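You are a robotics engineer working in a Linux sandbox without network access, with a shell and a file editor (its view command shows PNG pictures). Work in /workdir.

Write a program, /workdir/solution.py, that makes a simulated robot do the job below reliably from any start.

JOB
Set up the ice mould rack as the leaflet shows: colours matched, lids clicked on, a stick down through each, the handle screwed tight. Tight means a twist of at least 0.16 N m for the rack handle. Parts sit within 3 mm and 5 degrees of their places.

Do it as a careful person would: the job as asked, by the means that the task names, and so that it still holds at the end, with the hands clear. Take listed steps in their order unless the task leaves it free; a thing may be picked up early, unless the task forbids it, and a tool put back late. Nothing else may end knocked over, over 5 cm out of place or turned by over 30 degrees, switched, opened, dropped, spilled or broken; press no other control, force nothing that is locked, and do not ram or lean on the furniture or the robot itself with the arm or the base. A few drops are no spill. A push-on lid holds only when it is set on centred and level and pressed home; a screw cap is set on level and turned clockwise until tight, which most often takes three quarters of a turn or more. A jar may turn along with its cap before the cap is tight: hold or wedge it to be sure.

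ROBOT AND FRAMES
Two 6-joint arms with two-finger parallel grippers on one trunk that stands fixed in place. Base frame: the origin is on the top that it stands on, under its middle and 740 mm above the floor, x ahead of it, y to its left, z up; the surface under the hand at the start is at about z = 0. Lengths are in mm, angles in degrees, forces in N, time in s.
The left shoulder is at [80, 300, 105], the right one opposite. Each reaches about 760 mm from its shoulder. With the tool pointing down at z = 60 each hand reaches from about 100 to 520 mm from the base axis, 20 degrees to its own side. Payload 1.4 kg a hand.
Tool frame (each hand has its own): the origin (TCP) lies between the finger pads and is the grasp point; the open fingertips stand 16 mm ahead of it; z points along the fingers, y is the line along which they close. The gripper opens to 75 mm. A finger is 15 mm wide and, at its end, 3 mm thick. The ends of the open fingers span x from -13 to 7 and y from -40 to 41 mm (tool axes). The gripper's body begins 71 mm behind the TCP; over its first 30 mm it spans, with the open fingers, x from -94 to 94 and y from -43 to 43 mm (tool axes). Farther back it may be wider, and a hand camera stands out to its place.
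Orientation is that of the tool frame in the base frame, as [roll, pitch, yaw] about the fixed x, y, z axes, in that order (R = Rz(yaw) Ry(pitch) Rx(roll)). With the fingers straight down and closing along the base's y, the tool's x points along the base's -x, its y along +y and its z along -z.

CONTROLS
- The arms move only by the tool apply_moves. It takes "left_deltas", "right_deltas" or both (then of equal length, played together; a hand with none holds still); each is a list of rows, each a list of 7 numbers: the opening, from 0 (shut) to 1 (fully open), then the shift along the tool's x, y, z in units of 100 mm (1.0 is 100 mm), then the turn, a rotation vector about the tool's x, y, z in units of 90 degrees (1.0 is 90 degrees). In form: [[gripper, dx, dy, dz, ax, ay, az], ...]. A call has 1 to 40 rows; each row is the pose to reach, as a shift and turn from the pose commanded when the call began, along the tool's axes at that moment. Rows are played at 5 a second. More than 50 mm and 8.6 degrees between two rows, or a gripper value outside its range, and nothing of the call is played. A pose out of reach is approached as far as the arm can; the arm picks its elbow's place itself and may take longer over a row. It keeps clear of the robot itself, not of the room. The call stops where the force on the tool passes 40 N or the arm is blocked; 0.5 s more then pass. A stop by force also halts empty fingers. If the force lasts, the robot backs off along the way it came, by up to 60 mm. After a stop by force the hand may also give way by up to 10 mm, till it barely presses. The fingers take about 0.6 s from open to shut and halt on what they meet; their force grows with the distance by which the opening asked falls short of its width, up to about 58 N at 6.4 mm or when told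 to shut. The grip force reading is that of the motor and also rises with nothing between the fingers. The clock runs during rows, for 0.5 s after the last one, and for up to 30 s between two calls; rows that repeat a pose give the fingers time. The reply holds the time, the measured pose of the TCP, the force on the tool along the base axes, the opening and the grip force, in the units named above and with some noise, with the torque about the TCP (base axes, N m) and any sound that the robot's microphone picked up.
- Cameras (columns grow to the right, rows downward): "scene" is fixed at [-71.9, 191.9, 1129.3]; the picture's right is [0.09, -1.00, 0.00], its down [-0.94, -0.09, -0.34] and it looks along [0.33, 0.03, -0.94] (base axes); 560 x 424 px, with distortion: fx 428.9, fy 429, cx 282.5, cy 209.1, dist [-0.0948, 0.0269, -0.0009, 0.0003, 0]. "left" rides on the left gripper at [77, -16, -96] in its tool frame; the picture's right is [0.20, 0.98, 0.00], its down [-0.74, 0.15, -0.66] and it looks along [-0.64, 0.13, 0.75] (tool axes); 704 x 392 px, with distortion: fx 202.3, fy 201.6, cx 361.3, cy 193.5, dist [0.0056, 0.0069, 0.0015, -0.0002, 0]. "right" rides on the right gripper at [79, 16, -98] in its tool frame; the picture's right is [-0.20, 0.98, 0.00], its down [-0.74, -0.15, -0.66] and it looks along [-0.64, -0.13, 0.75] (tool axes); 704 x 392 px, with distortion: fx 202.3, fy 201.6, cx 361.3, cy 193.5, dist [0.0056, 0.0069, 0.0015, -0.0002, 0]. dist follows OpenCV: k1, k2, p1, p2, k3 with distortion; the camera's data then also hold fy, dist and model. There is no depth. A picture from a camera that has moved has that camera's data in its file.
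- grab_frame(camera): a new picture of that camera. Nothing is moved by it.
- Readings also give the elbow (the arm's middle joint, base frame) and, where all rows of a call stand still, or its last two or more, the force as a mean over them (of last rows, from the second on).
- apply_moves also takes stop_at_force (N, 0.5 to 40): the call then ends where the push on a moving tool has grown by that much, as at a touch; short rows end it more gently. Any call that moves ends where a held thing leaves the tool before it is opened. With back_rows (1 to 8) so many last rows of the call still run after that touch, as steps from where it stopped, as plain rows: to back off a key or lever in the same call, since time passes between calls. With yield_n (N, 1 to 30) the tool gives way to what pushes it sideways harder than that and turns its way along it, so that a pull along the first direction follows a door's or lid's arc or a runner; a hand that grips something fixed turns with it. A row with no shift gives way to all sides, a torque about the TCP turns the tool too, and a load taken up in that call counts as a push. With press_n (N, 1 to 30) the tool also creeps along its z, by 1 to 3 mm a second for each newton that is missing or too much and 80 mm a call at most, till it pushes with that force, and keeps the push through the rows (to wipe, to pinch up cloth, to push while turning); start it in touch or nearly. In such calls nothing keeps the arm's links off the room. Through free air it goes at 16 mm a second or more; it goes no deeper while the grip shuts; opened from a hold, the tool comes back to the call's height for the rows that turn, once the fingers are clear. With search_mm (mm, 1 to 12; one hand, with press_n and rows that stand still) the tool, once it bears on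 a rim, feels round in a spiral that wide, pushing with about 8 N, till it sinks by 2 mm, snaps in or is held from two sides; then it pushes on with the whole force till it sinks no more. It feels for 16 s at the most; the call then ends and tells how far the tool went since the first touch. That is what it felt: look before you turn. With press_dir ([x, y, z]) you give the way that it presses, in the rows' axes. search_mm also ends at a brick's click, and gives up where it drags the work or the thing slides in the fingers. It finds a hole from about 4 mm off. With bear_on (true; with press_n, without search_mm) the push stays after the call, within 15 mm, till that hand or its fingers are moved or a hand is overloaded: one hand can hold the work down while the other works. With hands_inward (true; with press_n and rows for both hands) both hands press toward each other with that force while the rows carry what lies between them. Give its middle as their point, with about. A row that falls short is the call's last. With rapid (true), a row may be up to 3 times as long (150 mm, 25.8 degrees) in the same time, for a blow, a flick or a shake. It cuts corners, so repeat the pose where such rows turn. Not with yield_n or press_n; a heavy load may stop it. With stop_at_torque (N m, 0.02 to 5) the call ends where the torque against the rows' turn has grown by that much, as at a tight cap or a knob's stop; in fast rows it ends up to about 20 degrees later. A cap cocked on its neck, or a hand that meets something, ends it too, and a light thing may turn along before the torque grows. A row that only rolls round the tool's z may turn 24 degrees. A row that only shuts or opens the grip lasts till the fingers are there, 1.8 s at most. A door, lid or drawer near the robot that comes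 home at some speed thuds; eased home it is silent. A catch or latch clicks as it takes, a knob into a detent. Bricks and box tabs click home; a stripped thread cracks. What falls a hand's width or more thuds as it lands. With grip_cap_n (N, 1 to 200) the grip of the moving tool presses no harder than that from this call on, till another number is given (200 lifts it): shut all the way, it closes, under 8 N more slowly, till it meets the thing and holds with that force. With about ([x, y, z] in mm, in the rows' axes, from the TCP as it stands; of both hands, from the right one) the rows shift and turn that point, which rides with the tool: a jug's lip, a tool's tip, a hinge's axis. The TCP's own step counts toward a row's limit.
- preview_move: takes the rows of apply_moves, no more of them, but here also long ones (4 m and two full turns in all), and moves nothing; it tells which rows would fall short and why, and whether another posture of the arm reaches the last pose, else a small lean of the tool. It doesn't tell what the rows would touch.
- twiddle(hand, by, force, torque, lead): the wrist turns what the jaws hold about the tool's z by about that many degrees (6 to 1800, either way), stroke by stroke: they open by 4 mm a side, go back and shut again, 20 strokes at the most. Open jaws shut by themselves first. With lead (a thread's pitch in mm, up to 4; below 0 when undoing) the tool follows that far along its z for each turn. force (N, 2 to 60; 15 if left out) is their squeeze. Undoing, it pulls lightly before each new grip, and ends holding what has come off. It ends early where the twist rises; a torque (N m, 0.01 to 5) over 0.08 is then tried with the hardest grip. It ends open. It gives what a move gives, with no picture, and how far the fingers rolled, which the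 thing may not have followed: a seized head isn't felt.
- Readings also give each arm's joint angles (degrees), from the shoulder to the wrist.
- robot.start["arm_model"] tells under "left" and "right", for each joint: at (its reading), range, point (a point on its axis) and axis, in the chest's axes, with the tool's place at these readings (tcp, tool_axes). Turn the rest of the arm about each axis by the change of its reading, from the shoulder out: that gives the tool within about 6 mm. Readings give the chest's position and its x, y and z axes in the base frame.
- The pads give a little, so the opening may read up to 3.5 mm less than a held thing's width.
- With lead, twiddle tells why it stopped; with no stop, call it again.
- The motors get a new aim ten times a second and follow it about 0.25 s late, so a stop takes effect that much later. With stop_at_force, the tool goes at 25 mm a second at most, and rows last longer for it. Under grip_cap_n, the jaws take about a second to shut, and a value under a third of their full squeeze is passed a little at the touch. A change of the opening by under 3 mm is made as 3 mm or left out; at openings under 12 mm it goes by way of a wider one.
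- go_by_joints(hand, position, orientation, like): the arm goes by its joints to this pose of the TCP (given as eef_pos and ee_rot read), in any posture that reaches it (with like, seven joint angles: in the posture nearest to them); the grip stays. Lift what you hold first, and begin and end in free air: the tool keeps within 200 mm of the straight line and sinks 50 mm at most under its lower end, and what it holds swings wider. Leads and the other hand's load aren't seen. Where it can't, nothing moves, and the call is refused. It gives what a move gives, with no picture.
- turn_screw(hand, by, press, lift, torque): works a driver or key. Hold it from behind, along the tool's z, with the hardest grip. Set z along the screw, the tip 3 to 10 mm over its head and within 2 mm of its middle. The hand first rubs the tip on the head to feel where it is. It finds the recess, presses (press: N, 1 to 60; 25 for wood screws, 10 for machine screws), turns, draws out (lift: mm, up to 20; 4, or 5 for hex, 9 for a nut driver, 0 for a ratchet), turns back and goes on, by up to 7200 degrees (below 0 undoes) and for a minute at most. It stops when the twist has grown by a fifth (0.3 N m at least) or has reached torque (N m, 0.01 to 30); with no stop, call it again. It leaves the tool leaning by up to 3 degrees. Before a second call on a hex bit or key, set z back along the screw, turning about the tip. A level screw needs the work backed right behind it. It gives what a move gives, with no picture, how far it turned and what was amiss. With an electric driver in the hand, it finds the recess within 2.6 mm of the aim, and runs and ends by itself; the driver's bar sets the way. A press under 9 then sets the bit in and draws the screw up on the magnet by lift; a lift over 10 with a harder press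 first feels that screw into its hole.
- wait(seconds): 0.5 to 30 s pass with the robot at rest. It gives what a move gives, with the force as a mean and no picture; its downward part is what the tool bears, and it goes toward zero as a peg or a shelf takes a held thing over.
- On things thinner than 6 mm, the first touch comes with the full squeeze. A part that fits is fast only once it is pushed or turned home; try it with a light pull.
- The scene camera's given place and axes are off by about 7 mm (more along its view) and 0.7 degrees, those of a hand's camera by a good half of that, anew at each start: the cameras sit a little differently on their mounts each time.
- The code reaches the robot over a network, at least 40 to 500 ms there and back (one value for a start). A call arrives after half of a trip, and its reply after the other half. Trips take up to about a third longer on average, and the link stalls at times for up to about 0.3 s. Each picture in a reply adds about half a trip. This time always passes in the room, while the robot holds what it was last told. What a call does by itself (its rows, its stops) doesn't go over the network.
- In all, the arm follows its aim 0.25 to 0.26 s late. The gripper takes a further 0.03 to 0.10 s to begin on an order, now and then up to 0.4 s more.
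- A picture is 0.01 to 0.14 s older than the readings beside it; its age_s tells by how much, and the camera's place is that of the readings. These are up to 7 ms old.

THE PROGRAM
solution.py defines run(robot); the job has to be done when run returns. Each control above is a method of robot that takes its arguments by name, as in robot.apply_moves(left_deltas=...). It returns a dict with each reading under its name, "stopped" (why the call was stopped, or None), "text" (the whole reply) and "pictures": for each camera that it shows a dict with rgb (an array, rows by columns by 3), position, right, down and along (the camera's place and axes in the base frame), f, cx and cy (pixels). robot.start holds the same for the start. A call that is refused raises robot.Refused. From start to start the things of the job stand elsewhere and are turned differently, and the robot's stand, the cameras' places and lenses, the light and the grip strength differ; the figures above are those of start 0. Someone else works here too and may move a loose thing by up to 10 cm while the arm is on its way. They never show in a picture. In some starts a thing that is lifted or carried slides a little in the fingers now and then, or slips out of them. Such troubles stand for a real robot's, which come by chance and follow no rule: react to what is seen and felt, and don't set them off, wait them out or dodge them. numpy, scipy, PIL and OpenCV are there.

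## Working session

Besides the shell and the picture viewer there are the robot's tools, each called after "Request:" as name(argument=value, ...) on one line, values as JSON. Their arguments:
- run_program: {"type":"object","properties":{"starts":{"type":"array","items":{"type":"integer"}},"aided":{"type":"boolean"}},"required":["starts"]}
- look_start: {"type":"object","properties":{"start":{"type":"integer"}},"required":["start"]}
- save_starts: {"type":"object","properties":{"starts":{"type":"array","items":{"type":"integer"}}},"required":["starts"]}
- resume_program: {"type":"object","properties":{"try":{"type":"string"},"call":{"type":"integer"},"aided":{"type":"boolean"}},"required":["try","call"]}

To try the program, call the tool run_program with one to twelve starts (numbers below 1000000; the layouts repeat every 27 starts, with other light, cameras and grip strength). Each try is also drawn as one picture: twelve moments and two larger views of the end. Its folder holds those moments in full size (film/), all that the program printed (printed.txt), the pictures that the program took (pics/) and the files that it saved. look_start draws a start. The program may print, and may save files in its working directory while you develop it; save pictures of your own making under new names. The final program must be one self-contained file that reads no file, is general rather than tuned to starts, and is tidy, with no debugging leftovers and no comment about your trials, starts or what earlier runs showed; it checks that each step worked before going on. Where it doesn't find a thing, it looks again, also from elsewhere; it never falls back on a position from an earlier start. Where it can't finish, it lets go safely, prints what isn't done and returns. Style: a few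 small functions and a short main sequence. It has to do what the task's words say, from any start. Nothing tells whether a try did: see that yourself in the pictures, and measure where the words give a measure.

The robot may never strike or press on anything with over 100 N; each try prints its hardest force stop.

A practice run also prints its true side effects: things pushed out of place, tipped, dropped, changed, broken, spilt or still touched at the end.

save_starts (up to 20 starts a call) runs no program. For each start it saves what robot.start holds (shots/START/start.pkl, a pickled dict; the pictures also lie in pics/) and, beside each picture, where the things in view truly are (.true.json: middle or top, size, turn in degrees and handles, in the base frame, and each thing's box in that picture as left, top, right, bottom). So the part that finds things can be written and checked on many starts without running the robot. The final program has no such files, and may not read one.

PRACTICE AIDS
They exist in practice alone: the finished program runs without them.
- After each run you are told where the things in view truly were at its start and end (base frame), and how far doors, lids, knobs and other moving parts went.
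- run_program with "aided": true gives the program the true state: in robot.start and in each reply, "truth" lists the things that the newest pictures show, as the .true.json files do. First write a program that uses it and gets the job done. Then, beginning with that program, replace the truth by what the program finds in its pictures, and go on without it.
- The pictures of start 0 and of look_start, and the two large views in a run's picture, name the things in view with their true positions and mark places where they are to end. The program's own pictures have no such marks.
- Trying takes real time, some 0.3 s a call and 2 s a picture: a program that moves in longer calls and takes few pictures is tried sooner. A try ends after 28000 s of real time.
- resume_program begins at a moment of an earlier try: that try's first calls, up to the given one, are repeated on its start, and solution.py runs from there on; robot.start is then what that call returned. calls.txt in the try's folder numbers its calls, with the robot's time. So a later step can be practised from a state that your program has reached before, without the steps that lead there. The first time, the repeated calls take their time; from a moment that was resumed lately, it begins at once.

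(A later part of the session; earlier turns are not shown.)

```bash
cd /workdir/dev; cat src/m_ways.py src/k_scene.py src/l_survey.py
```

```text
# ---------------------------------------------------------------- what to take next, and where to put it

STOP = 5.0  # the cost of setting a part down on its way


def pull(scene, part):
    """The shift that draws a lying handle out from under the rack's top plate; none for other parts."""
    if not isinstance(part, Handle) or part.tilt < 45:
        return np.zeros(3)
    shifts = np.outer(range(0, 120, 5), unit(part.place[:3, 2] * (1, 1, 0)))
    room = Obstacles(scene.rack.solids()).clearance(moved_balls(pose(p=shifts + 20 * Z) @ part.place, part.balls))
    return shifts[np.argmax(room > 4)] * (room[0] < -6)


def reach(scene, arm, part, place, rise, grasps=None):
    """For each grasp of a part at this place, its cost and its best tool pose."""
    moves = np.outer((0, 0.5, 1), rise * Z)
    if place is part.place and (out := pull(scene, part)).any():
        moves = np.r_[moves, moves + out]
    under = [mould for mould in scene.seated(Mould).values() if isinstance(part, Lid) and np.linalg.norm((mould.place - place)[:2, 3]) < 10]
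    return accesses(arm, grasps or part.grasps, place, moves, scene.obstacles(arm, part, *under), part.failures)


def grasp_costs(scene, part, places):
    """The costs of each grasp by each arm for a part at each of these places."""
    return np.array([[reach(scene, arm, part, place, part.rises[0])[0] for arm in scene.workers] for place in places])


def homes(scene, part, holes):
    return [scene.rack.seat_for(part, hole, part.release) for hole in holes]


def home_costs(scene, part, holes):
    return np.array([[reach(scene, arm, part, place, part.rises[1], part.home_grasps)[0] for arm in scene.workers] for place in homes(scene, part, holes)])


def free_spots(scene, part, radius):
    spots = scene.table.spots(Obstacles(scene.solids(part) + [solid for arm in scene.arms for solid in arm.solids()[3:5]]), radius)
    return [spot for spot in spots if 190 < np.linalg.norm((spot - scene.nearest_arm(spot).base)[:2]) < 480]


def stops(scene, part):
    """Places on the table where a part can be set down for another grip, and the cost of getting it home from each."""
    places = [place for spot in free_spots(scene, part, 42)[:14] for place in part.rests(spot, heading(spot - scene.nearest_arm(spot).base))]
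    around = Obstacles(scene.solids(part), scene.table)
    places = [place for place in places if around.clearance(moved_balls(up(20) @ place, part.balls)) > 8
              and scene.table.flat(apply(place, np.outer(np.linspace(-10, part.height + 10, 9), Z)))]
    if not places:
        return [], np.zeros((0, len(scene.workers), len(part.grasps))), np.zeros(0)
    costs = grasp_costs(scene, part, places)
    home = onward = home_costs(scene, part, scene.free_holes(part)).min(0)
    for _ in range(2):
        rest = STOP + (costs + onward).min((1, 2))
        onward = np.minimum(home, (costs + rest[:, None, None]).min(0))
    return places, costs, rest


def choose(scene, parts):
    """The part to take next, with the arm, the grasp and the hole for it. Holes that will be hard to get at later come first."""
    holes, kind = sorted({hole for part in parts for hole in scene.free_holes(part)}), type(parts[0])
    seats = [kind(scene.rack.seat_for(parts[0], hole, kind.seat)) for hole in holes]
    later = copy(scene)
    later.things = [thing for thing in scene.things if thing not in parts] + seats
    take, take_later = (np.array([grasp_costs(one, part, [part.place])[0] for part in parts]) for one in (scene, later))
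    home, home_later = (np.array([home_costs(one, seat, [hole])[0] for seat, hole in zip(seats, holes)]) for one in (scene, later))
    loss = np.minimum(home_later, home + 6).clip(0, 99) - home.clip(0, 99)
    unfit = np.array([[0 if hole in part.holes() else np.inf for hole in holes] for part in parts])[..., None, None]
    ways = []
    for n, m in zip(*linear_sum_assignment(np.minimum((take_later[:, None] + home + loss / 2 + unfit).min((2, 3)), 30))):
        total = take[n] + home[m] + unfit[n, m]
        arm, grasp = np.unravel_index(total.argmin(), total.shape)
        if np.isfinite(total.min()) and kind is scene.due():
            wait = take[n, arm, grasp] - take_later[n, arm, grasp] - loss[m, arm, grasp] - 0.2 * home[m, arm, grasp]
            ways.append((wait + 0.3 * take[n, arm, grasp] - 2 * parts[n].checked, n, arm, grasp, holes[m]))
    for n in np.argsort(take.min((1, 2))):
        if not ways:
            _, costs, rest = stops(scene, parts[n])
            total = take[n] + (costs + rest[:, None, None]).min(0, initial=np.inf)
            ways += [(0, n, *np.unravel_index(total.argmin(), total.shape), None)] * int(np.isfinite(total.min()))
    if not ways:
        return None
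    _, n, arm, grasp, hole = min(ways)
    return parts[n], scene.workers[arm], parts[n].grasps[grasp], hole


def destination(scene, arm, wanted, home=True):
    """Where the held part is to go: a hole, the wanted one if it can, or None for the table; and the tool's pose there."""
    part = arm.held
    holes = scene.free_holes(part) if home and type(part) is scene.due() and part.goes_home(arm.grip, arm.width) else []
    grasp = [Grasp(inv(arm.grip), part.grasps[0].turns, arm.width, arm.width + 16, arm.squeeze)]
    ways = [(*reach(scene, arm, part, place, part.rises[1], grasp), 3 * (hole != wanted), hole) for hole, place in zip(holes, homes(scene, part, holes))]
    if part.misses >= part.patience or not any(np.isfinite(way[0]) for way in ways):
        places, _, rest = stops(scene, part)
        ways += [(*reach(scene, arm, part, place, part.rises[0], grasp), min(more, 99) - 50, None) for place, more in zip(places, rest)]
    cost, tools, _, hole = min(ways, key=lambda way: way[0] + way[2], default=[np.inf] * 4)
    if not np.isfinite(cost):
        raise Trouble(f"the {part} cannot be put anywhere with this grip")
    return hole, tools[0]


# ---------------------------------------------------------------- the scene

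JOB = {Mould: 6, Lid: 6, Stick: 6, Handle: 1}
SURE = 0.55
TIGHT = 0.42  # the twist as read, in N m, that leaves the handle well over its 0.16 N m in spite of the joints' friction
UNSEEN = [(shift(0, 0, 0), (900, 1200, 0, 0, 0, 126)), (shift(600, 0, 0), (110, 1200, 0, 0, 0, 400))]


class Scene:
    """What is known of the arms and of the things on the table."""

    def __init__(self, robot):
        self.arms = [Arm(robot, "left"), Arm(robot, "right")]
        self.workers = []  # the arms whose errors are known
        self.fixed, self.things = MAST + UNSEEN, []
        self.table = self.rack = self.holder = None
        self.doubted = []  # the places of the parts that have been looked for again
        self.sweeps = 0  # how often all the table has been looked over again

    def other(self, arm):
        return self.arms[arm is self.arms[0]]

    def nearest_arm(self, point):
        return min(self.workers, key=lambda arm: np.linalg.norm(point - arm.base))

    def loose(self, kinds=tuple(JOB)):
        return [thing for thing in self.things if isinstance(thing, kinds) and thing.hole is None]

    def seated(self, kind=Thing):
        return {thing.hole: thing for thing in self.things if isinstance(thing, kind) and thing.hole is not None}

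    def due(self):
        """The kind of part that the leaflet asks for next, or None."""
        return next((kind for kind, count in JOB.items() if len(self.seated(kind)) < count), None)

    def free_holes(self, part):
        return [hole for hole in part.holes() if hole not in self.seated(type(part))]

    def solids(self, *without):
        return self.fixed + [solid for thing in self.things if thing not in without for solid in thing.solids()]

    def obstacles(self, arm, *without):
        """What this arm has to keep clear of while the other one rests."""
        return Obstacles(self.solids(arm.held, *without) + self.other(arm).solids(), self.table)

    def park(self, arm):
        if abs(arm.q - arm.rest).max() > 3:
            arm.travel(arm.tool_at(arm.rest), self.obstacles(arm))

    def go(self, arm, T):
        self.park(self.other(arm))
        arm.travel(T, self.obstacles(arm))

    def look_at(self, arm, point, R, distance=85, part=None):
        if part is not None:
            part.others = Obstacles(self.solids(part))
        for T in viewpoints(arm, point, R, self.obstacles(arm), distance, part)[:9:2]:
            with suppress(NoWay):
                self.go(arm, T)
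                return arm.look()
        raise NoWay("there is no place to look from")

    def views_from(self, arm, tools):
        """Pictures from those of these tool poses that can be reached."""
        views = []
        for T in tools:
            with suppress(Trouble):
                self.go(arm, T)
                views.append(arm.look())
        return views

    def look_round(self, arm, point):
        """Pictures of a point's surroundings from high above, with the hand turned three ways."""
        if not arm.held:
            arm.shut(10)
        views = []
        for roll in (-80, 0, 80):
            with suppress(Trouble):
                views.append(self.look_at(arm, np.r_[point[:2], 40], leaning(heading(point - arm.base), 12, roll), 150))
        return views

    def contents(self, thing):
        """The parts that stand in the rack or in the holder."""
        if thing is self.holder:
            return [stick for stick in self.loose(Stick) if all(stick is not arm.held for arm in self.arms)]
        return [part for part in self.things if part.hole is not None and thing is self.rack]

    def move(self, thing, place):
        for part in self.contents(thing):
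            part.place = place @ inv(thing.place) @ part.place
        thing.place = place

    def examine(self, thing, views, *options):
        """Fits a thing, with what stands in it, to these pictures, and tells how well it matches them."""
        riders, fitted = [part for part in self.contents(thing) if isinstance(part, thing.shown_by)], copy(thing)
        for one in (thing, *riders):
            one.others = Obstacles(self.solids(one))
        fitted.others, fitted.riders = thing.others, [(part, inv(thing.place) @ part.place) for part in riders]
        fitted.refit(views, *options)
        self.move(thing, fitted.place)
        return fitted.likeness(views) or 0

    def update_parts(self, views, colours, near=None):
        """Replaces the loose parts of these colours by those that the pictures show, near one point or everywhere."""
        def within(point):
            return near is None or np.linalg.norm((point - near)[:2]) < 150
        former = [thing for thing in self.loose() if thing.colour in colours and within(thing.middle)]
        self.things = [thing for thing in self.things if thing not in former]
        racked = Obstacles(self.rack.solids())
        found = find_parts(views, colours, Obstacles(self.solids()), lambda spot: within(spot) and racked.distance(spot, 9) > 0)
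        for part in former:
            missed = part.score > SURE and all(np.linalg.norm(part.middle - other.middle) > 38 for other in found)
            if missed and (near is None or np.linalg.norm(part.middle - near) > 38):
                part.score, part.checked = SURE, False
                found.append(part)
        self.things += found
        self.table.forget(Obstacles(MAST + [solid for thing in self.things if thing.score > SURE for solid in thing.solids()]))

    def update_holder(self, views):
        """Finds the holder with the sticks that are left in it, where it was or elsewhere."""
        slots = [apply(inv(self.holder.place), stick.middle)[0] for stick in self.contents(self.holder)]
        fits = []
        for bonus, place in ((0.1, self.holder.place), (0, search_holder(views, slots))):
            self.move(self.holder, place)
            fits.append((bonus + self.examine(self.holder, nearest_views(views, self.holder.middle, 3)), self.holder.place))
        log('holder', *[f'{score:.2f} {place[:2, 3]} {heading(place[:3, 0]):.0f}' for score, place in fits])
        self.move(self.holder, max(fits, key=lambda fit: fit[0])[1])


# ---------------------------------------------------------------- the first look round

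def sweep(scene, arm, offset=0.0):
    """Pictures of all the table that this arm reaches."""
    arm.shut(10)
    azimuths = offset + (np.linspace(-75, 100, 6) if arm.hand == "left" else np.linspace(-40, 60, 4))
    return scene.views_from(arm, [arm.over(a, 230, 172, 5) for a in azimuths] + [arm.over(a, 300, 176, 9, 100) for a in azimuths[::-1]])


def poses_facing(arm, point, obstacles, count, seed):
    """Tool poses, as unlike as can be, from which the hand's camera sees a point well."""
    dice, n = np.random.default_rng(seed), 4000
    R = leaning(heading(point - arm.base) + dice.uniform(-25, 25, n), dice.uniform(0, 40, n), dice.uniform(-105, 105, n), dice.uniform(-25, 25, n))
    distance = dice.uniform(190, 460, n)
    seen_at = arm.mount()[:3, 3] + distance[:, None] * unit(np.c_[dice.uniform(-0.4, -0.15, n), dice.uniform(-0.3, 0.3, n), np.ones(n)])
    tools = pose(R, point - (R @ seen_at[..., None])[..., 0])
    q = arm.joints_for(tools)
    good = np.flatnonzero(slack(q) > 4)[:700]
    good = good[arm.room(q[good], obstacles, arm.width) > 15]
    good = good[distance[good] < distance[good].min(initial=999) + 90]
    spread, chosen = q[good] / (15, 25, 25, 15, 15, 40), [0]
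    for _ in range(min(count, len(good))):
        chosen.append(np.linalg.norm(spread[:, None] - spread[chosen], axis=-1).min(1).argmax())
    return [tools[n] for n in sorted(good[chosen[1:]], key=lambda n: q[n, 5])]


def fit_arm(arm, sightings, rack, rack_spread):
    """The arm's errors and the rack's pose for which all sightings show one level rack, and each one's miss in mm."""
    corners = box((-70, -100, Rack.centre), (70, 100, Rack.centre))[::2]
    seen = [apply(inv(view.camera) @ place, corners) for view, place in sightings]
    q = np.array([view.q for view, _ in sightings])

    def residuals(x):
        cameras = arm.tool_at(q, x[:-3]) @ arm.mount(x[:-3])
        return (apply(inv(cameras) @ rack @ level_pose(*x[-3:]), corners) - seen).ravel()
    spread, x = np.r_[arm.SPREAD, rack_spread], np.r_[arm.errors, 0, 0, 0]
    for scale in (20, 4, 1):
        x = solve(residuals, spread, scale, x)
    return x[:-3], rack @ level_pose(*x[-3:]), np.linalg.norm(residuals(x).reshape(len(q), -1, 3), axis=-1).mean(1)


def adjust(arm, views, rack, known):
    """Sets the arm's errors from pictures of the empty rack, which is about here, and may be at a known pose. Gives its pose, or None."""
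    for slop in (9, 2):
        sightings = [(view, place) for view in views if (place := sight_rack(view, rack, slop)) is not None]
        if len(sightings) < 5:
            return None
        errors, rack, off = fit_arm(arm, sightings, rack, [40, 40, 8])
        if np.sort(off)[-2] > 4:
            return None
        if known is not None and abs(gap(rack, known) / (14, 14, 1, 1, 1, 3)).max() < 1:
            errors, rack, _ = fit_arm(arm, sightings, known, [0.01] * 3)
        arm.errors = errors
        for view in views:
            view.place()
    return rack if sightings[-1][0] in views[-2:] else None


def calibrate(scene, arm, views, known):
    """Finds the arm's errors from pictures of the empty rack, which are added to the views. Gives the rack's pose, or None."""
    for attempt in range(4):
        rack = max((search_rack(view, [0] * 6) for view in views[-8 if attempt else 0:]), key=lambda found: found[0])[1]
        rack = known if known is not None and not attempt else rack
        fresh = scene.views_from(arm, poses_facing(arm, apply(rack, Rack.centre * Z), scene.obstacles(arm), 8, attempt))
        views += fresh
        if (rack := adjust(arm, fresh, rack, known)) is not None:
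            return rack
    return None


def survey(scene):
    """Calibrates the arms on the rack, and finds the things and the free room on the table."""
    for arm in scene.arms:
        arm.straight(shift(arm.tool[:3, 3] + (-10, 0, 45)) @ pose(leaning(arm.q[0], 12)))
    views, rack = [], None
    for arm in scene.arms:
        own = sweep(scene, arm)
        if (found := calibrate(scene, arm, own, rack)) is not None:
            views, rack = views + own, found
            scene.workers.append(arm)
    if rack is None:
        raise Trouble("the rack was not found")
    for view in views:
        view.place()
    scene.rack, scene.holder, scene.table = Rack(rack), Holder(search_holder(views, Holder.slots), PALE), Table(views)
    scene.fixed = MAST + [scene.table.leaflet(views, rack)]
    scene.things = [scene.rack, scene.holder] + [Stick(scene.holder.place @ shift(slot * X), PALE) for slot in Holder.slots]
    scene.update_parts(views, (PURPLE, ORANGE, GREEN, STEEL))
```

```bash
cd /workdir/dev; cat src/d_arm.py src/x_dev.py e20.py e24.py; cat v.sh b.sh
```

```text
# ---------------------------------------------------------------- moving

class Trouble(Exception):
    """A step has not worked."""


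class NoWay(Trouble):
    """A move has not been begun."""


def steps(start, end, mm, degrees):
    """Joint angles from start (left out) to end, so close together that the tool moves by this much at most."""
    tools = forward(0, np.linspace(start, end, 9))
    shifts = np.linalg.norm(np.diff(tools[:, :3, 3], axis=0), axis=1)
    turns = np.degrees(np.linalg.norm(np.diff(tools[:, :3, :3], axis=0), axis=(1, 2))) / 2 ** 0.5
    return np.linspace(start, end, 2 + int(8 * max(shifts.max() / mm, turns.max() / degrees)))[1:]


def along(points, mm, degrees):
    return np.vstack([steps(start, end, mm, degrees) for start, end in zip(points, points[1:])])


class Arm(ArmModel):
    """One arm with its hand. Poses are true ones; joint angles are those that are read."""

    PLAY = np.array([0.2, 0.48, 0.4, 0.28, 0.28, 0.25])  # how far friction keeps each joint behind its aim
    STIFFNESS = np.radians([80, 80, 80, 10, 10, 10]) * 1000  # N mm for each degree that a joint is off its aim

    def __init__(self, robot, hand):
        self.robot, self.hand, self.side = robot, hand, 1 if hand == "left" else -1
        start = self.read_pose(robot.start)
        super().__init__((60, 300 * self.side, 105), start, inv(start) @ camera_pose(robot.start["pictures"][hand]))
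        self.heard = ""
        self.read(robot.start)
        self.rest = self.joints_for(self.over(50 if hand == "left" else -25, 290, 230, 23))
        self.aim, self.trust, self.opening = self.q.copy(), np.ones(6), 75.0
        self.wood, self.casts = np.ones(1), []  # how warm the table has looked to its camera, and how the greys have
        self.held = self.grip = None  # the part in the fingers, and its pose in the tool's axes
        self.squeeze = 10

    def read_pose(self, reply):
        roll, pitch, yaw = reply[self.hand + "_ee_rot"]
        return pose(spin(Z, yaw) @ spin(Y, pitch) @ spin(X, roll), reply[self.hand + "_eef_pos"])

    def read(self, reply):
        self.reply, self.q = reply, inverse(self.base, self.read_pose(reply))
        self.width, self.force = reply[self.hand + "_grip_width"], np.array(reply[self.hand + "_wrist_force"])
        self.heard += "".join(line for line in reply["text"].splitlines() if "heard" in line)

    @property
    def tool(self):
        return self.tool_at(self.q)

    @property
    def carried(self):
        return None if self.held is None else moved_balls(self.grip, self.held.balls)

    def look(self):
        if self.held:
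            self.held.place = self.tool @ self.grip
        return View(self.robot.grab_frame(camera=self.hand)["pictures"][self.hand], self)

    def send(self, aims, **options):
        """Plays rows that take the joints' aims through these angles."""
        for some in np.split(aims, range(40, len(aims), 40)):
            rows = [[self.opening / 75, *gap(forward(0, self.aim), T) / np.repeat([100, 90], 3)] for T in forward(0, some)]
            self.read(self.robot.apply_moves(**{self.hand + "_deltas": np.array(rows).tolist()}, **options))
            self.aim = some[-1].copy()
            if self.reply["stopped"] or "short by" in self.reply["text"]:
                self.aim, self.trust = self.q.copy(), np.zeros(6)
                raise Trouble(self.reply["stopped"] or "the arm fell short")

    def follow(self, path, free=True):
        """Takes the joints through these angles, with their aims leading by the play."""
        lead, aims = np.clip(self.aim - self.q, -self.PLAY, self.PLAY), [self.aim]
        for last, q in zip([self.q, *path], path):
            lead = np.clip(lead + 8 * (q - last), -self.PLAY, self.PLAY)
            aims.append(q + lead)
        before = self.q
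        self.send(along(aims, 40, 7.5))
        if free:
            settled = (abs(self.q - before) > 2) & (abs(lead) == self.PLAY)
            self.aim -= settled * (1 - 0.8 * self.trust) * (self.aim - self.q - lead)
            self.trust[settled] = 1

    def straight(self, T, free=True, mm=12):
        """Takes the tool along a straight line to T."""
        step = gap(self.tool, T)
        count = 1 + int(max(np.linalg.norm(step[:3]) / mm, np.linalg.norm(step[3:]) / 6))
        path = self.joints_for(np.array([nudged(self.tool, step * part) for part in np.linspace(0, 1, count + 1)[1:]]))
        if slack(path).min() < -1:
            raise NoWay("the way is out of reach")
        self.follow(path, free)

    def settle(self, T, point=(0, 0, 0), within=1.0):
        """Corrects the joints till this point of the tool is where T has it."""
        goal = self.joints_for(T)
        for attempt in range(6):
            if np.linalg.norm(apply(self.tool, point) - apply(T, point)) < within * (1 + attempt / 8) and abs(goal - self.q).max() < 0.6:
                break
            beyond = np.where(abs(goal - self.q) > 0.1, goal + 0.8 * self.PLAY * np.sign(goal - self.q), self.q)
            self.send(along([self.aim, beyond, beyond, goal], 40, 7.5))
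            self.aim += np.clip(0.5 * (self.q - goal), -0.2, 0.2)

    def loaded(self, q, point, newtons, twist=0.0):
        """The aims with which this point of the tool bears down so hard at q, and twists clockwise with so many N m."""
        tools = self.tool_at(q + 0.01 * np.eye(7, 6))
        lifts = apply(tools, [point])[:, 0, 2]
        turns = np.radians([rotvec(T[:3, :3] @ tools[6, :3, :3].T)[2] for T in tools[:6]])
        return q - (newtons * (lifts[:6] - lifts[6]) + 1000 * twist * turns) / np.radians(0.01) / self.STIFFNESS

    def push(self, point, newtons, twist=0.0):
        self.send(along([self.aim, self.loaded(self.q, point, newtons, twist)], 25, 5))

    def open(self, width):
        self.opening = float(width)
        self.send(self.aim[None])

    def shut(self, newtons):
        self.opening, self.squeeze = 0.0, newtons
        self.send(np.tile(self.aim, (3, 1)), grip_cap_n=newtons)

    def balls(self, q, opening, carried=None):
        """The hand, the forearm and what is carried, as rows of balls for each set of joint angles."""
        joints, tool = self.links_at(q)
        finger = FINGER + (0, opening / 2, 0, 0)
        hand = [CAMERA * (1, -self.side, 1, 1), BODY, finger, finger * (1, -1, 1, 1)] + ([] if carried is None else [carried])
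        links = np.stack([joints[n] + (joints[n + 1] - joints[n]) * part for n, part in ((2, 0.5), (2, 0), (1, 0.75), (1, 0.5), (1, 0.25), (1, 0))], -2)
        return np.concatenate([moved_balls(tool, np.vstack(hand)), np.insert(links, 3, 45, -1)], -2)

    def own_room(self, q, opening):
        """How far the hand keeps from where the robot stops it short of the arm's own base and upper arm."""
        joints, tool = chain(self.base * Z, q)
        finger = GUARD[:3] + (0, opening / 2, 0, 0)
        balls = moved_balls(tool, np.r_[finger, finger * (1, -1, 1, 1), GUARD[3:] * (1, self.side, 1, 1)])
        centres, (shoulder, elbow) = balls[..., :3], joints[:2, ..., None, :]
        part = np.clip(((centres - shoulder) * (elbow - shoulder)).sum(-1, keepdims=True) / UPPER ** 2, 0, 1)
        upper = np.linalg.norm(centres - shoulder - part * (elbow - shoulder), axis=-1) - 30 + 33 * part[..., 0]
        foot, post = (np.linalg.norm(centres - np.clip(centres, -corner, corner), axis=-1) for corner in np.array([(21, 86, 54), (0, 0, 51)]))
        return (np.minimum(upper, np.minimum(foot, post - 25)) - balls[..., 3]).min(-1)

    def room(self, q, obstacles, opening, carried=None):
        return np.minimum(obstacles.clearance(self.balls(q, opening, carried)), self.own_room(q, opening) - 5)

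    def solids(self):
        """The arm at rest, as the other one has to mind it."""
        joints, tool = self.links_at(self.rest)
        links = [link_solid(start, end, 48) for start, end in zip(joints, joints[1:])]
        base = [(shift(*self.base[:2], 0), solid) for solid in ((0, 0, 52, 52, 0, 70), (0, 0, 46, 46, 70, 150))]
        return links + base + [(tool, (85, 35, 25, 25, -200, -55)), (tool, (30, 40, 25, 5, -55, 18))]

    def over(self, azimuth, radius, z, tilt=0.0, roll=0.0, side=0.0):
        """A tool pose, told from the arm's own base."""
        return pose(leaning(azimuth, tilt, roll, side), (*self.base[:2], z) + spin(Z, azimuth) @ (radius * X))

    def waypoints(self, ends):
        """Postures that lift the hand from both ends of a way, and high ones between them."""
        lifted = [shift(T[:3, 3] + rise * Z - back * T[:3, 2]) @ pose(spin(spin(Z, q[0]) @ Y, -lean) @ T[:3, :3]) for q, T in zip(ends, self.tool_at(ends))
                  for rise, back in ((25, 0), (0, 35), (55, 0), (20, 60), (90, 0), (130, 0)) for lean in (0, 12, 24)]
        high = [np.r_[q[0], self.joints_for(self.over(0, radius, 235, tilt))[1:5], q[5]]
                for q in np.linspace(*ends, 4) for radius, tilt in ((210, 18), (290, 24), (420, 42))]
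        return np.vstack([self.joints_for(np.array(lifted)), high])

    def route(self, goal, obstacles, wary):
        """Joint angles to pass on a way to the goal, or None. Where wary, the way keeps well clear of the obstacles; else more ways are tried."""
        carried, opening = self.carried, max(self.width, self.opening)
        ends = np.array([self.q, goal])
        rooms, places = self.room(ends, obstacles, opening, carried), forward(0, ends)[:, :3, 3]

        def clear(q):
            away = np.linalg.norm(forward(0, q)[:, None, :3, 3] - places, axis=-1)
            needed = (np.minimum(rooms, 6) - 1.5 + (0.08 if wary else 0.04) * away).min(1)
            return self.room(q, obstacles, opening, carried) >= np.minimum(needed, 14 if wary else 8)
        nodes = self.waypoints(ends)
        if not wary:
            nodes = np.r_[nodes, nodes + DICE.normal(0, 8, nodes.shape), nodes + DICE.normal(0, 20, nodes.shape)]
        nodes = np.r_[ends, nodes[(slack(nodes) > 1.5) & clear(nodes)]]
        lengths = np.linalg.norm((nodes[:, None] - nodes) * (1, 1, 1, 0.7, 0.7, 0.4), axis=-1) + 3
        proven = np.zeros(lengths.shape, bool)
        for _ in range(700):
            ahead, path = dijkstra(lengths, indices=1, return_predecessors=True)[1], [0]
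            while path[-1] > 1 or len(path) == 1:
                path.append(ahead[path[-1]])
            if path[-1] != 1:
                return None
            for a, b in zip(path, path[1:]):
                q = steps(nodes[a], nodes[b], 14, 6)
                proven[a, b] = proven[a, b] or all(clear(q[n::3]).all() for n in range(min(3, len(q))))
                if not proven[a, b]:
                    lengths[a, b] = lengths[b, a] = np.inf
                    break
            else:
                return list(nodes[path[1:]])
        return None

    def travel(self, T, obstacles):
        """Takes the tool to T through free air."""
        goal = self.joints_for(T)
        points = slack(goal) > 0 and (self.route(goal, obstacles, True) or self.route(goal, obstacles, False))
        if not points:
            raise NoWay("there is no clear way")
        path = np.vstack([np.r_[steps(start, end, 30, 6.5), [end]] for start, end in zip([self.q, *points], points)])
        self.follow(path)
        if abs(self.q - goal).max() > 1.5:
            self.send(np.tile(self.aim, (3, 1)))
        if abs(gap(self.tool, T) / np.repeat([20, 5], 3)).max() > 1:
            raise Trouble("the arm did not get there")
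def run(robot):
    scene = Scene(Spy(robot))
    try:
        survey(scene); brief(scene); log('leaflet', apply(inv(scene.rack.place), scene.fixed[-1][0][:3, 3]))
        assemble(scene); checkpoint(scene); retire(scene)
        log('ALL DONE' if scene.due() is None else 'GAVE UP')
    except Exception: log(traceback.format_exc())
    checkpoint(scene)
def run(robot):
    s = int(os.getcwd().split('start')[-1].split('_')[0]); robot = Spy(robot)
    scene = restore(robot, f'030_start{s}', {121:416,123:403,124:415,125:532,126:382,127:392,128:384,129:502,130:443,131:399}[s])
    scene.move(scene.rack, up(-scene.rack.place[2, 3]) @ scene.rack.place)
    for t in scene.things: t.checked = False
    for k in scene.loose(Stick): k.place = scene.holder.place @ shift(round((apply(inv(scene.holder.place), k.middle)[0] + 18) / 36) * 36 - 18, 0, 0)
    if s in (128, 130, 127):
        for g in Stick.by_faces: g.cost += 30
    try:
        assemble(scene); checkpoint(scene); retire(scene)
        log('ALL DONE' if scene.due() is None else 'GAVE UP')
    except Exception: log(traceback.format_exc())
#!/bin/bash
# v.sh run from to [grep]: log lines between call numbers
awk -v a=$2 -v b=$3 '{c=substr($1,2)+0; if ($1!~/^\[/ || (c>=a && c<=b)) print}' /workdir/runs/$1/out.txt | grep -v "None stops so far" | grep -E "${4:-.}" | sed -E 's/^\[([0-9]+) [0-9]+ [0-9]+\]/\1/; s/  +/ /g; s/\[ /[/g' | cut -c1-${W:-170}
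#!/bin/bash
cd /workdir; cat dev/src/[a-w]_*.py dev/x_dev.py dev/$1.py > solution.py; python3 -m py_compile solution.pycat: src/x_dev.py: No such file or directory
```

```bash
cd /workdir/dev; cat x_dev.py; cat h.py
```

```text
# ---- development hooks
import pickle, time, os, traceback, io
OUT = open('out.txt', 'w')
np.set_printoptions(precision=1, suppress=True, linewidth=220)
VIEWS = []; TRUTH = [None]
CALLS = [0]; T0 = time.time(); CLOCK = [0]
def log(*a): print(f'[{CALLS[0]} {CLOCK[0]:.0f} {time.process_time():.0f}]', *[f'{x:.2f}' if isinstance(x, (float, np.floating)) else x for x in a], file=OUT, flush=True)
class Spy:
    def __init__(s, robot): s.robot = robot; s.start = robot.start; s.Refused = robot.Refused
    def __getattr__(s, name):
        f = getattr(s.robot, name)
        def call(**kw):
            o = f(**kw); CALLS[0] += 1; CLOCK[0] = o.get('clock', CLOCK[0])
            if 'truth' in o: TRUTH[0] = o['truth']
            extra = [l for l in o['text'].split('\n') if l and not l.startswith(('left_', 'right_', 'clock', 'chest')) and 'joints allow' not in l and 'stops so far' not in l]
            if name != 'grab_frame' and (extra or o.get('stopped')): log('   >>', name, o.get('stopped'), ' | '.join(extra)[:400])
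            return o
        return call
_look = Arm.look
def look(self):
    v = _look(self); v.call = CALLS[0]
    e = dict(hand=self.hand, call=CALLS[0], q=v.q, width=v.width, focal=v.focal, centre=v.centre, dist=v.dist, errors=self.errors.copy(),
             held=None if self.held is None else (type(self.held).__name__, self.held.colour, self.grip.copy()))
    with open('views.pkl', 'ab') as f: pickle.dump(e, f)
    return v
Arm.look = look
CLASSES = dict(Arm=Arm, Scene=Scene, Table=Table, Mould=Mould, Lid=Lid, Stick=Stick, Handle=Handle, Rack=Rack, Holder=Holder, Obstacles=Obstacles)
class Saver(pickle.Pickler):
    def persistent_id(s, o):
        if isinstance(o, Spy): return 'robot'
        if isinstance(o, type) and o.__name__ in CLASSES: return o.__name__
def truths(point, within=30):
    T = TRUTH[0]
    if T is None: return ''
    T = T['things'] if isinstance(T, dict) else T
    return ' | '.join(f"{t['name'].split()[-1]} {t['centre']} y{t.get('yaw')} t{t.get('tilt')}" for t in T if 'centre' in t and np.hypot(*(np.array(t['centre'][:2]) - point[:2])) < within).replace('.0', '')
def checkpoint(scene):
    if scene.table is None: return
    for t in scene.things: t.others = None
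    tb = scene.table; keep = tb.points, tb.field, [a.reply for a in scene.arms], [a.wood for a in scene.arms]; tb.points = tb.field = None
    for a in scene.arms: a.reply = None; a.wood = a.wood[-2000:]
    with open(f'cp{CALLS[0]}.pkl', 'wb') as f: Saver(f, 2).dump(scene)
    tb.points, tb.field = keep[:2]
    for a, r, w in zip(scene.arms, *keep[2:]): a.reply = r; a.wood = w
def restore(robot, run, call):
    class Loader(pickle.Unpickler):
        def persistent_load(s, k): return robot if k == 'robot' else CLASSES[k]
    scene = Loader(open(f'/workdir/runs/{run}/cp{call}.pkl', 'rb')).load(); tb = scene.table
    tb.points = tb.CORNER + tb.CELL * grid(*map(range, (*tb.SIZE, tb.LEVELS))); tb.forget(Obstacles(MAST)); CALLS[0] = call
    scene.__dict__.setdefault('sweeps', 0)
    for t in scene.things: t.__dict__.setdefault('looks', 0); t.__dict__.setdefault('misses', 0)
    for a in scene.arms: a.__dict__.setdefault('squeeze', 20); a.__dict__.setdefault('casts', [])
    recal = pickle.load(open('/workdir/dev/recal.pkl', 'rb'))
    if run in recal:
        for a in scene.arms: a.errors = recal[run][a.hand].copy()
    if robot:
        for a in scene.arms: a.read(robot.start)
    return scene
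def brief(scene):
    for a in scene.workers: log(a.hand, a.errors)
    log('rack', scene.rack.place[:2, 3], heading(scene.rack.place[:3, 0]), 'holder', scene.holder.place[:2, 3], heading(scene.holder.place[:3, 0]))
    log(' | '.join(f'{p} {p.middle.round().astype(int)} t{p.tilt:.0f} {p.score:.2f}' for p in scene.loose((Mould, Lid, Handle))))
"""offline harness"""
import pickle,sys,glob,json,time,os
for f in sorted(glob.glob('/workdir/dev/src/[a-w]_*.py')): exec(compile(open(f).read(),f,'exec'))
np.set_printoptions(precision=2,suppress=True,linewidth=200)
def read_pose(o,h):
    r,p,y=o[h+'_ee_rot']; return pose(spin(Z,y)@spin(Y,p)@spin(X,r),o[h+'_eef_pos'])
def load(run):
    d=pickle.load(open(f'/workdir/runs/{run}/log.pkl','rb')); st=d['start']; arms={}
    for h in ('left','right'):
        a=ArmModel([60,300 if h=='left' else -300,105],read_pose(st,h),inv(read_pose(st,h))@camera_pose(st['pictures'][h])); a.hand=h; a.casts=[]; a.wood=np.ones(1); arms[h]=a
    views=[]
    for e in d['log']:
        a=arms[e['cam']]; a.q=inverse(a.base,e['T']); a.width=e['grip']; v=View(e['pic'],a); v.tag=e['tag']; v.e=e; views.append(v)
    return st,arms,views
def show(ims,out='/workdir/dev/a.png',cols=2,sc=1,flip=False):
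    ims=[cv2.resize(np.ascontiguousarray(i[::-1,::-1] if flip else i),None,fx=sc,fy=sc,interpolation=cv2.INTER_CUBIC if sc>1 else cv2.INTER_AREA) for i in ims]
    H=max(i.shape[0] for i in ims);W=max(i.shape[1] for i in ims); o=np.zeros((-(-len(ims)//cols)*H,cols*W,3),np.uint8)
    for k,i in enumerate(ims): o[k//cols*H:k//cols*H+i.shape[0],k%cols*W:k%cols*W+i.shape[1]]=i
    cv2.imwrite(out,o[...,::-1])
def big(v,sc): return cv2.resize(v.pixels[...,:3].copy(),None,fx=sc,fy=sc,interpolation=cv2.INTER_CUBIC)
def dots(im,uv,c=(255,255,0),sc=1,r=0):
    for p in np.reshape(uv,(-1,2)):
        if np.isfinite(p).all() and abs(p).max()<5000: cv2.circle(im,tuple(np.int32(np.round((p+.5)*sc-.5)).tolist()),r,c,-1)
RUNS7=[f'007_start{s}' for s in (1,2,3,6,8,11,14,15,16,17,21,24)]
def truth(s):
    out={}
    for f in glob.glob(f'/workdir/shots/{s}/pics/*.true.json'):
        for t in json.load(open(f))['things']: out[(t['name'],tuple(t['centre']))]=t
    return list(out.values())
def loaded(run):
    st,arms,V=load(run); E,rack=pickle.load(open(f'/workdir/runs/{run}/cal.pkl','rb'))
    for h,a in arms.items(): a.errors=E[h]
    for v in V: v.place()
    return st,arms,V,rack
def state(run):
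    d=pickle.load(open(f'/workdir/runs/{run}/state.pkl','rb')); arms={}
    for h in ('left','right'):
        a=Arm.__new__(Arm); a.held=None; a.__dict__.update(d['arms'][h]); arms[h]=a
    files=[f for f in sorted(glob.glob(f'/workdir/runs/{run}/pics/*.png'),key=lambda f:int(os.path.basename(f).split('_')[0])) if 'scene' not in f and not os.path.basename(f).startswith('000')]
    files=files[len(files)-len(d['views']):]; V=[]
    for e,f in zip(d['views'],files):
        a=arms[e['hand']]; assert e['hand'] in f; q,w=a.q,a.width; a.q,a.width=e['q'],e['width']
        v=View(dict(rgb=cv2.imread(f)[...,::-1].copy(),f=e['focal'][0],fy=e['focal'][1],cx=e['centre'][0],cy=e['centre'][1],dist=e['dist']),a); v.e=e; v.call=e['call']; V.append(v); a.q,a.width=q,w
    return d,arms,V
def log(*a): pass
def truths(*a): return ''
import copy as _copy
def scene_at(run,call=None):
    cps=sorted(int(os.path.basename(f)[2:-4]) for f in glob.glob(f'/workdir/runs/{run}/cp*.pkl')); c=cps[-1] if call is None else max([cps[0]]+[k for k in cps if k<=call])
    class Loader(pickle.Unpickler):
        def persistent_load(s,k): return None if k=='robot' else globals()[k]
    sc=Loader(open(f'/workdir/runs/{run}/cp{c}.pkl','rb')).load(); tb=sc.table
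    tb.points=tb.CORNER+tb.CELL*grid(*map(range,(*tb.SIZE,tb.LEVELS))); tb.forget(Obstacles(MAST))
    sc.__dict__.setdefault('sweeps', 0)
    for t in sc.things: t.__dict__.setdefault('looks', 0); t.__dict__.setdefault('misses', 0)
    for a in sc.arms: a.__dict__.setdefault('squeeze', 20); a.__dict__.setdefault('casts', [])
    if run in RECAL:
        for a in sc.arms: a.errors=RECAL[run][a.hand].copy()
    return sc
RECAL=pickle.load(open('/workdir/dev/recal.pkl','rb'))
def calls_of(run,pat):
    return [int(l[1:].split()[0]) for l in open(f'/workdir/runs/{run}/out.txt') if l.startswith('[') and pat in l]
def before(run,call):
    sc=scene_at(run,call-1); return sc,view_of(sc,[e for e in entries(run) if e['call']<=call][-1])
def entries(run):
    out=[]
    with open(f'/workdir/runs/{run}/views.pkl','rb') as f:
        while True:
            try: out.append(pickle.load(f))
            except EOFError: break
    files=[f for f in sorted(glob.glob(f'/workdir/runs/{run}/pics/*.png'),key=lambda f:int(os.path.basename(f).split('_')[0])) if 'scene' not in f and not os.path.basename(f).startswith('000')]
    files=files[len(files)-len(out):]
    for e,f in zip(out,files): assert e['hand'] in f; e['file']=f
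    return out
def view_of(sc,e):
    a=sc.arms[e['hand']=='right']; q,w=a.q,a.width; a.q,a.width=e['q'],e['width']
    v=View(dict(rgb=cv2.imread(e['file'])[...,::-1].copy(),f=e['focal'][0],fy=e['focal'][1],cx=e['centre'][0],cy=e['centre'][1],dist=e['dist']),a); v.e=e; v.call=e['call']; a.q,a.width=q,w
    if e['held']: v.part=globals()[e['held'][0]](v.tool@e['held'][2],e['held'][1]); v.grip=e['held'][2]
    else: v.part=None
    return v
def views_at(run,*calls):
    sc=scene_at(run,calls[0]); return sc,[view_of(sc,e) for e in entries(run) if e['call'] in calls]
def overlay(v,things,sc=3,box=None,marks=True):
    im=big(v,sc)
    for t in things:
        for m,step in t.edges(v,t.place,3):
            if not len(m): continue
            hid=t.hidden(v,apply(t.place,m[:,:3])); dots(im,v.project(apply(t.place,m[~hid,:3])),(0,255,255),sc,1)
            if marks: dots(im,m[(step>9)&~hid,3:5],(255,0,0),sc,1)
    if box is not None:
        c=np.nan_to_num(v.project(box[0]),nan=200); w,h=box[1:]; x=int(np.clip(c[0]-w/2,0,704-w)); y=int(np.clip(c[1]-h/2,0,392-h)); im=im[y*sc:(y+h)*sc,x*sc:(x+w)*sc]
    return im
```

```bash
cd /workdir/dev; W=190 ./v.sh 032_start138 600 720 | head -90
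```

```text
600 fed 85.50 [0.5 -0.7 86.9] [2.5 -0.5 0.6]
601 fed 80.50 [0.4 0.9 83.5] [1.8 -0.6 0.5]
602 fed 75.50 [0.8 -0.6 77.9] [2. 0.2 0.6]
603 fed 70.50 [0.9 -0.7 72.8] [2.3 -0.9 1. ]
606 slid 0.00
609 PLACED stick 0
609 choose stick [397.8 -26.3 65. ] 0.00 left 16 1
611 stick itself 0.96 [89.2 0.3 0. 0.2 0.3 -0. ]
611 check stick [396. -26.1 65. ] 0.35 0.87
611 choose stick [396. -26.1 65. ] 0.35 left 16 1
613 stick itself 0.72 [89. 2.8 0. 2.2 0.4 0. ]
613 hover stick [-0.2 2.3 0. 2.1 0.1 0.8] 0.53
616 shut 1.40 2 [-1.4 -1.2 -2.9 -0. -0.2 0.1] [0.4 -0.9 0.5]
619 rack [0.2 -0.9 0. -0. 0. -0. ] 0.75
619 in hand [-0.2 -0.3 0.1 0.4 -0.1 -0. ] 0.86
619 deliver stick 1 [-25.9 -19.3 119.5 71.9 -10.7 63.2]
621 rack near [0.1 -0.5 0. -0. -0. 0.2] 0.69
621 in hand [0.1 0.1 -0. -0.2 0.2 0. ] 1.00
621 slot [0.4 0.9 25.6] 0.62
621 truly [245.9 223.6 164.5] stick [244, 227, 164] y-90 t1 | mould [245, 227, 41] y166 t0 | lid [245, 227, 81] y-89 t0
623 fed 100.50 [1.2 -1. 101.7] [3. 0.1 2.4]
624 fed 95.50 [-1.2 -0.5 96.1] [0.8 -1.2 1.4]
625 fed 90.50 [-0.2 0.9 89.1] [-1.4 -0.6 0.3]
626 fed 85.50 [0.9 -0.4 86. ] [2.3 -0.8 0.7]
627 fed 80.50 [1. 0.7 80.8] [1.1 -1.3 1. ]
628 fed 75.50 [0.6 0. 76.2] [1.3 -0.1 0.9]
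629 fed 70.50 [1.4 0.4 71.3] [0.8 -1.6 2.2]
632 slid 0.00
635 PLACED stick 1
635 choose stick [398.1 -97.5 65. ] 0.01 left 9 2
637 stick itself 0.93 [17.3 0.6 0. 0.5 0.5 -0. ]
637 check stick [393.8 -97.3 65. ] 0.66 0.87
637 choose stick [393.8 -97.3 65. ] 0.66 left 9 2
639 stick itself 0.79 [17.4 -0.7 0. -0.2 0.4 -0. ]
639 hover stick [2.3 -1.7 0. -0.7 -0. -0.7] 0.83
644 shut 1.40 2 [1.7 0.8 0.5 0. 0.2 -0.1] [1.4 -1.7 -0.6]
647 rack [-0.1 -0.1 0. 0. 0. 0. ] 0.67
647 in hand [0.4 -0.7 0.3 0.6 0.8 -0.1] 0.94
647 deliver stick 2 [-20. -2. 104. 62. -30.9 66. ]
649 rack near [0.2 -0.1 0. -0. 0. -0.3] 0.70
649 in hand [0.5 -0.3 0.2 0.1 1. -0. ] 0.95
649 slot [0.7 -0.1 25.7] 0.89
649 truly [339.7 147.7 163.6] mould [337, 149, 41] y-135 t0 | stick [338, 145, 166] y-89 t1 | lid [337, 149, 81] y-90 t0
653 fed 100.50 [-1.5 -0.7 100.7] [1.4 1.6 0.4]
654 fed 95.50 [-0.1 0.8 94.6] [1.8 -0.1 0.8]
655 fed 90.50 [1.1 -1.4 90.5] [1. -0.7 3.5]
656 fed 85.50 [0.8 -1.8 90.1] [1.2 0.5 5.3]
656 landed 90.11 1.39 [1.2 0.5 5.3]
657 TROUBLE the stick did not go in
658 recover 1.40 1.40
660 rack [-0.5 -0.9 0. -0. 0. 0.2] 0.69
660 in hand [0.4 -0.2 0.1 0.1 0.6 -0. ] 0.69
660 deliver stick 5 [-45. -13.6 115.7 49.5 -23.9 39.4]
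662 rack near [1.3 0.7 0. -0. -0. -0.2] 0.70
662 wide 0.43 0 [-3.2 0.1 -5.1 0. -40. 0. ]
662 in hand [0.5 0.1 0. -0.2 0.7 0. ] 0.43
662 slot [-0.3 0.2 25.7] 0.95
662 truly [244.6 69.1 162.9] stick [242, 65, 163] y-89 t2 | mould [244, 75, 41] y-158 t0
666 fed 100.50 [1.7 -0.8 103. ] [1.5 -1.2 0.8]
667 fed 95.50 [-1.8 0.2 96.5] [2.7 -1.2 2.4]
668 fed 90.50 [0.4 0.6 92.8] [1.8 -1.9 2.1]
669 fed 85.50 [2.9 -3.9 92.1] [1. -0.4 4.2]
669 landed 92.12 -0.62 [1. -0.4 4.2]
670 TROUBLE the stick did not go in
671 recover 1.40 1.40
673 rack [0.1 0.5 0. -0. -0. 0.5] 0.68
673 in hand [-0.2 -0.3 0.1 0.2 -0.1 -0. ] 0.61
673 deliver stick 5 [-44.2 -14. 116. 49.3 -24.5 39.8]
675 rack near [-0.3 -0.7 0. -0. -0. -0.6] 0.71
675 wide 0.43 0.13 [4.5 -0.8 7.7 0.5 23.4 -0. ]
675 in hand [-0.1 0.2 -0.1 -0.3 0.1 0. ] 0.43
675 slot [-0.9 0.5 25.9] 1.36
675 truly [247.4 71. 162.9] stick [245, 68, 164] y-89 t3 | mould [243, 75, 41] y-160 t0
680 fed 100.50 [-0.1 -0.8 102.2] [1.3 -0.9 1.6]
681 fed 95.50 [0.9 1.2 96.8] [1. -2.2 1.6]
682 fed 90.50 [-1. -1.1 92. ] [0. 0.2 1.6]
683 fed 85.50 [4.6 -4.8 92. ] [0.5 0.3 4.7]
683 landed 92.02 -0.52 [0.5 0.3 4.7]
684 TROUBLE the stick did not go in
685 recover 1.40 1.40
687 rack [0.1 1.2 0. 0. -0. 0.5] 0.71
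687 in hand [-0. -0.2 0.1 0.2 -0. -0. ] 0.54
687 deliver stick 5 [-43.9 -14.1 116. 49.6 -24.9 40.1]
689 rack near [-0. -1.2 0. -0. -0. -0.4] 0.78
689 in hand [-0.1 0.2 -0.1 -0.4 0. 0. ] 0.52
689 slot [-1.2 0.6 26. ] 1.46
689 truly [247.5 70.6 161.9] stick [245, 68, 163] y-89 t3 | mould [243, 75, 41] y-164 t0
693 fed 100.50 [-0.2 -0.4 101.2] [2.4 -0.5 0.9]
694 fed 95.50 [0.4 0.5 96.3] [-0.4 -0.1 1.1]
695 fed 90.50 [0.8 -0.6 91.9] [1.4 -0.6 1.9]
```

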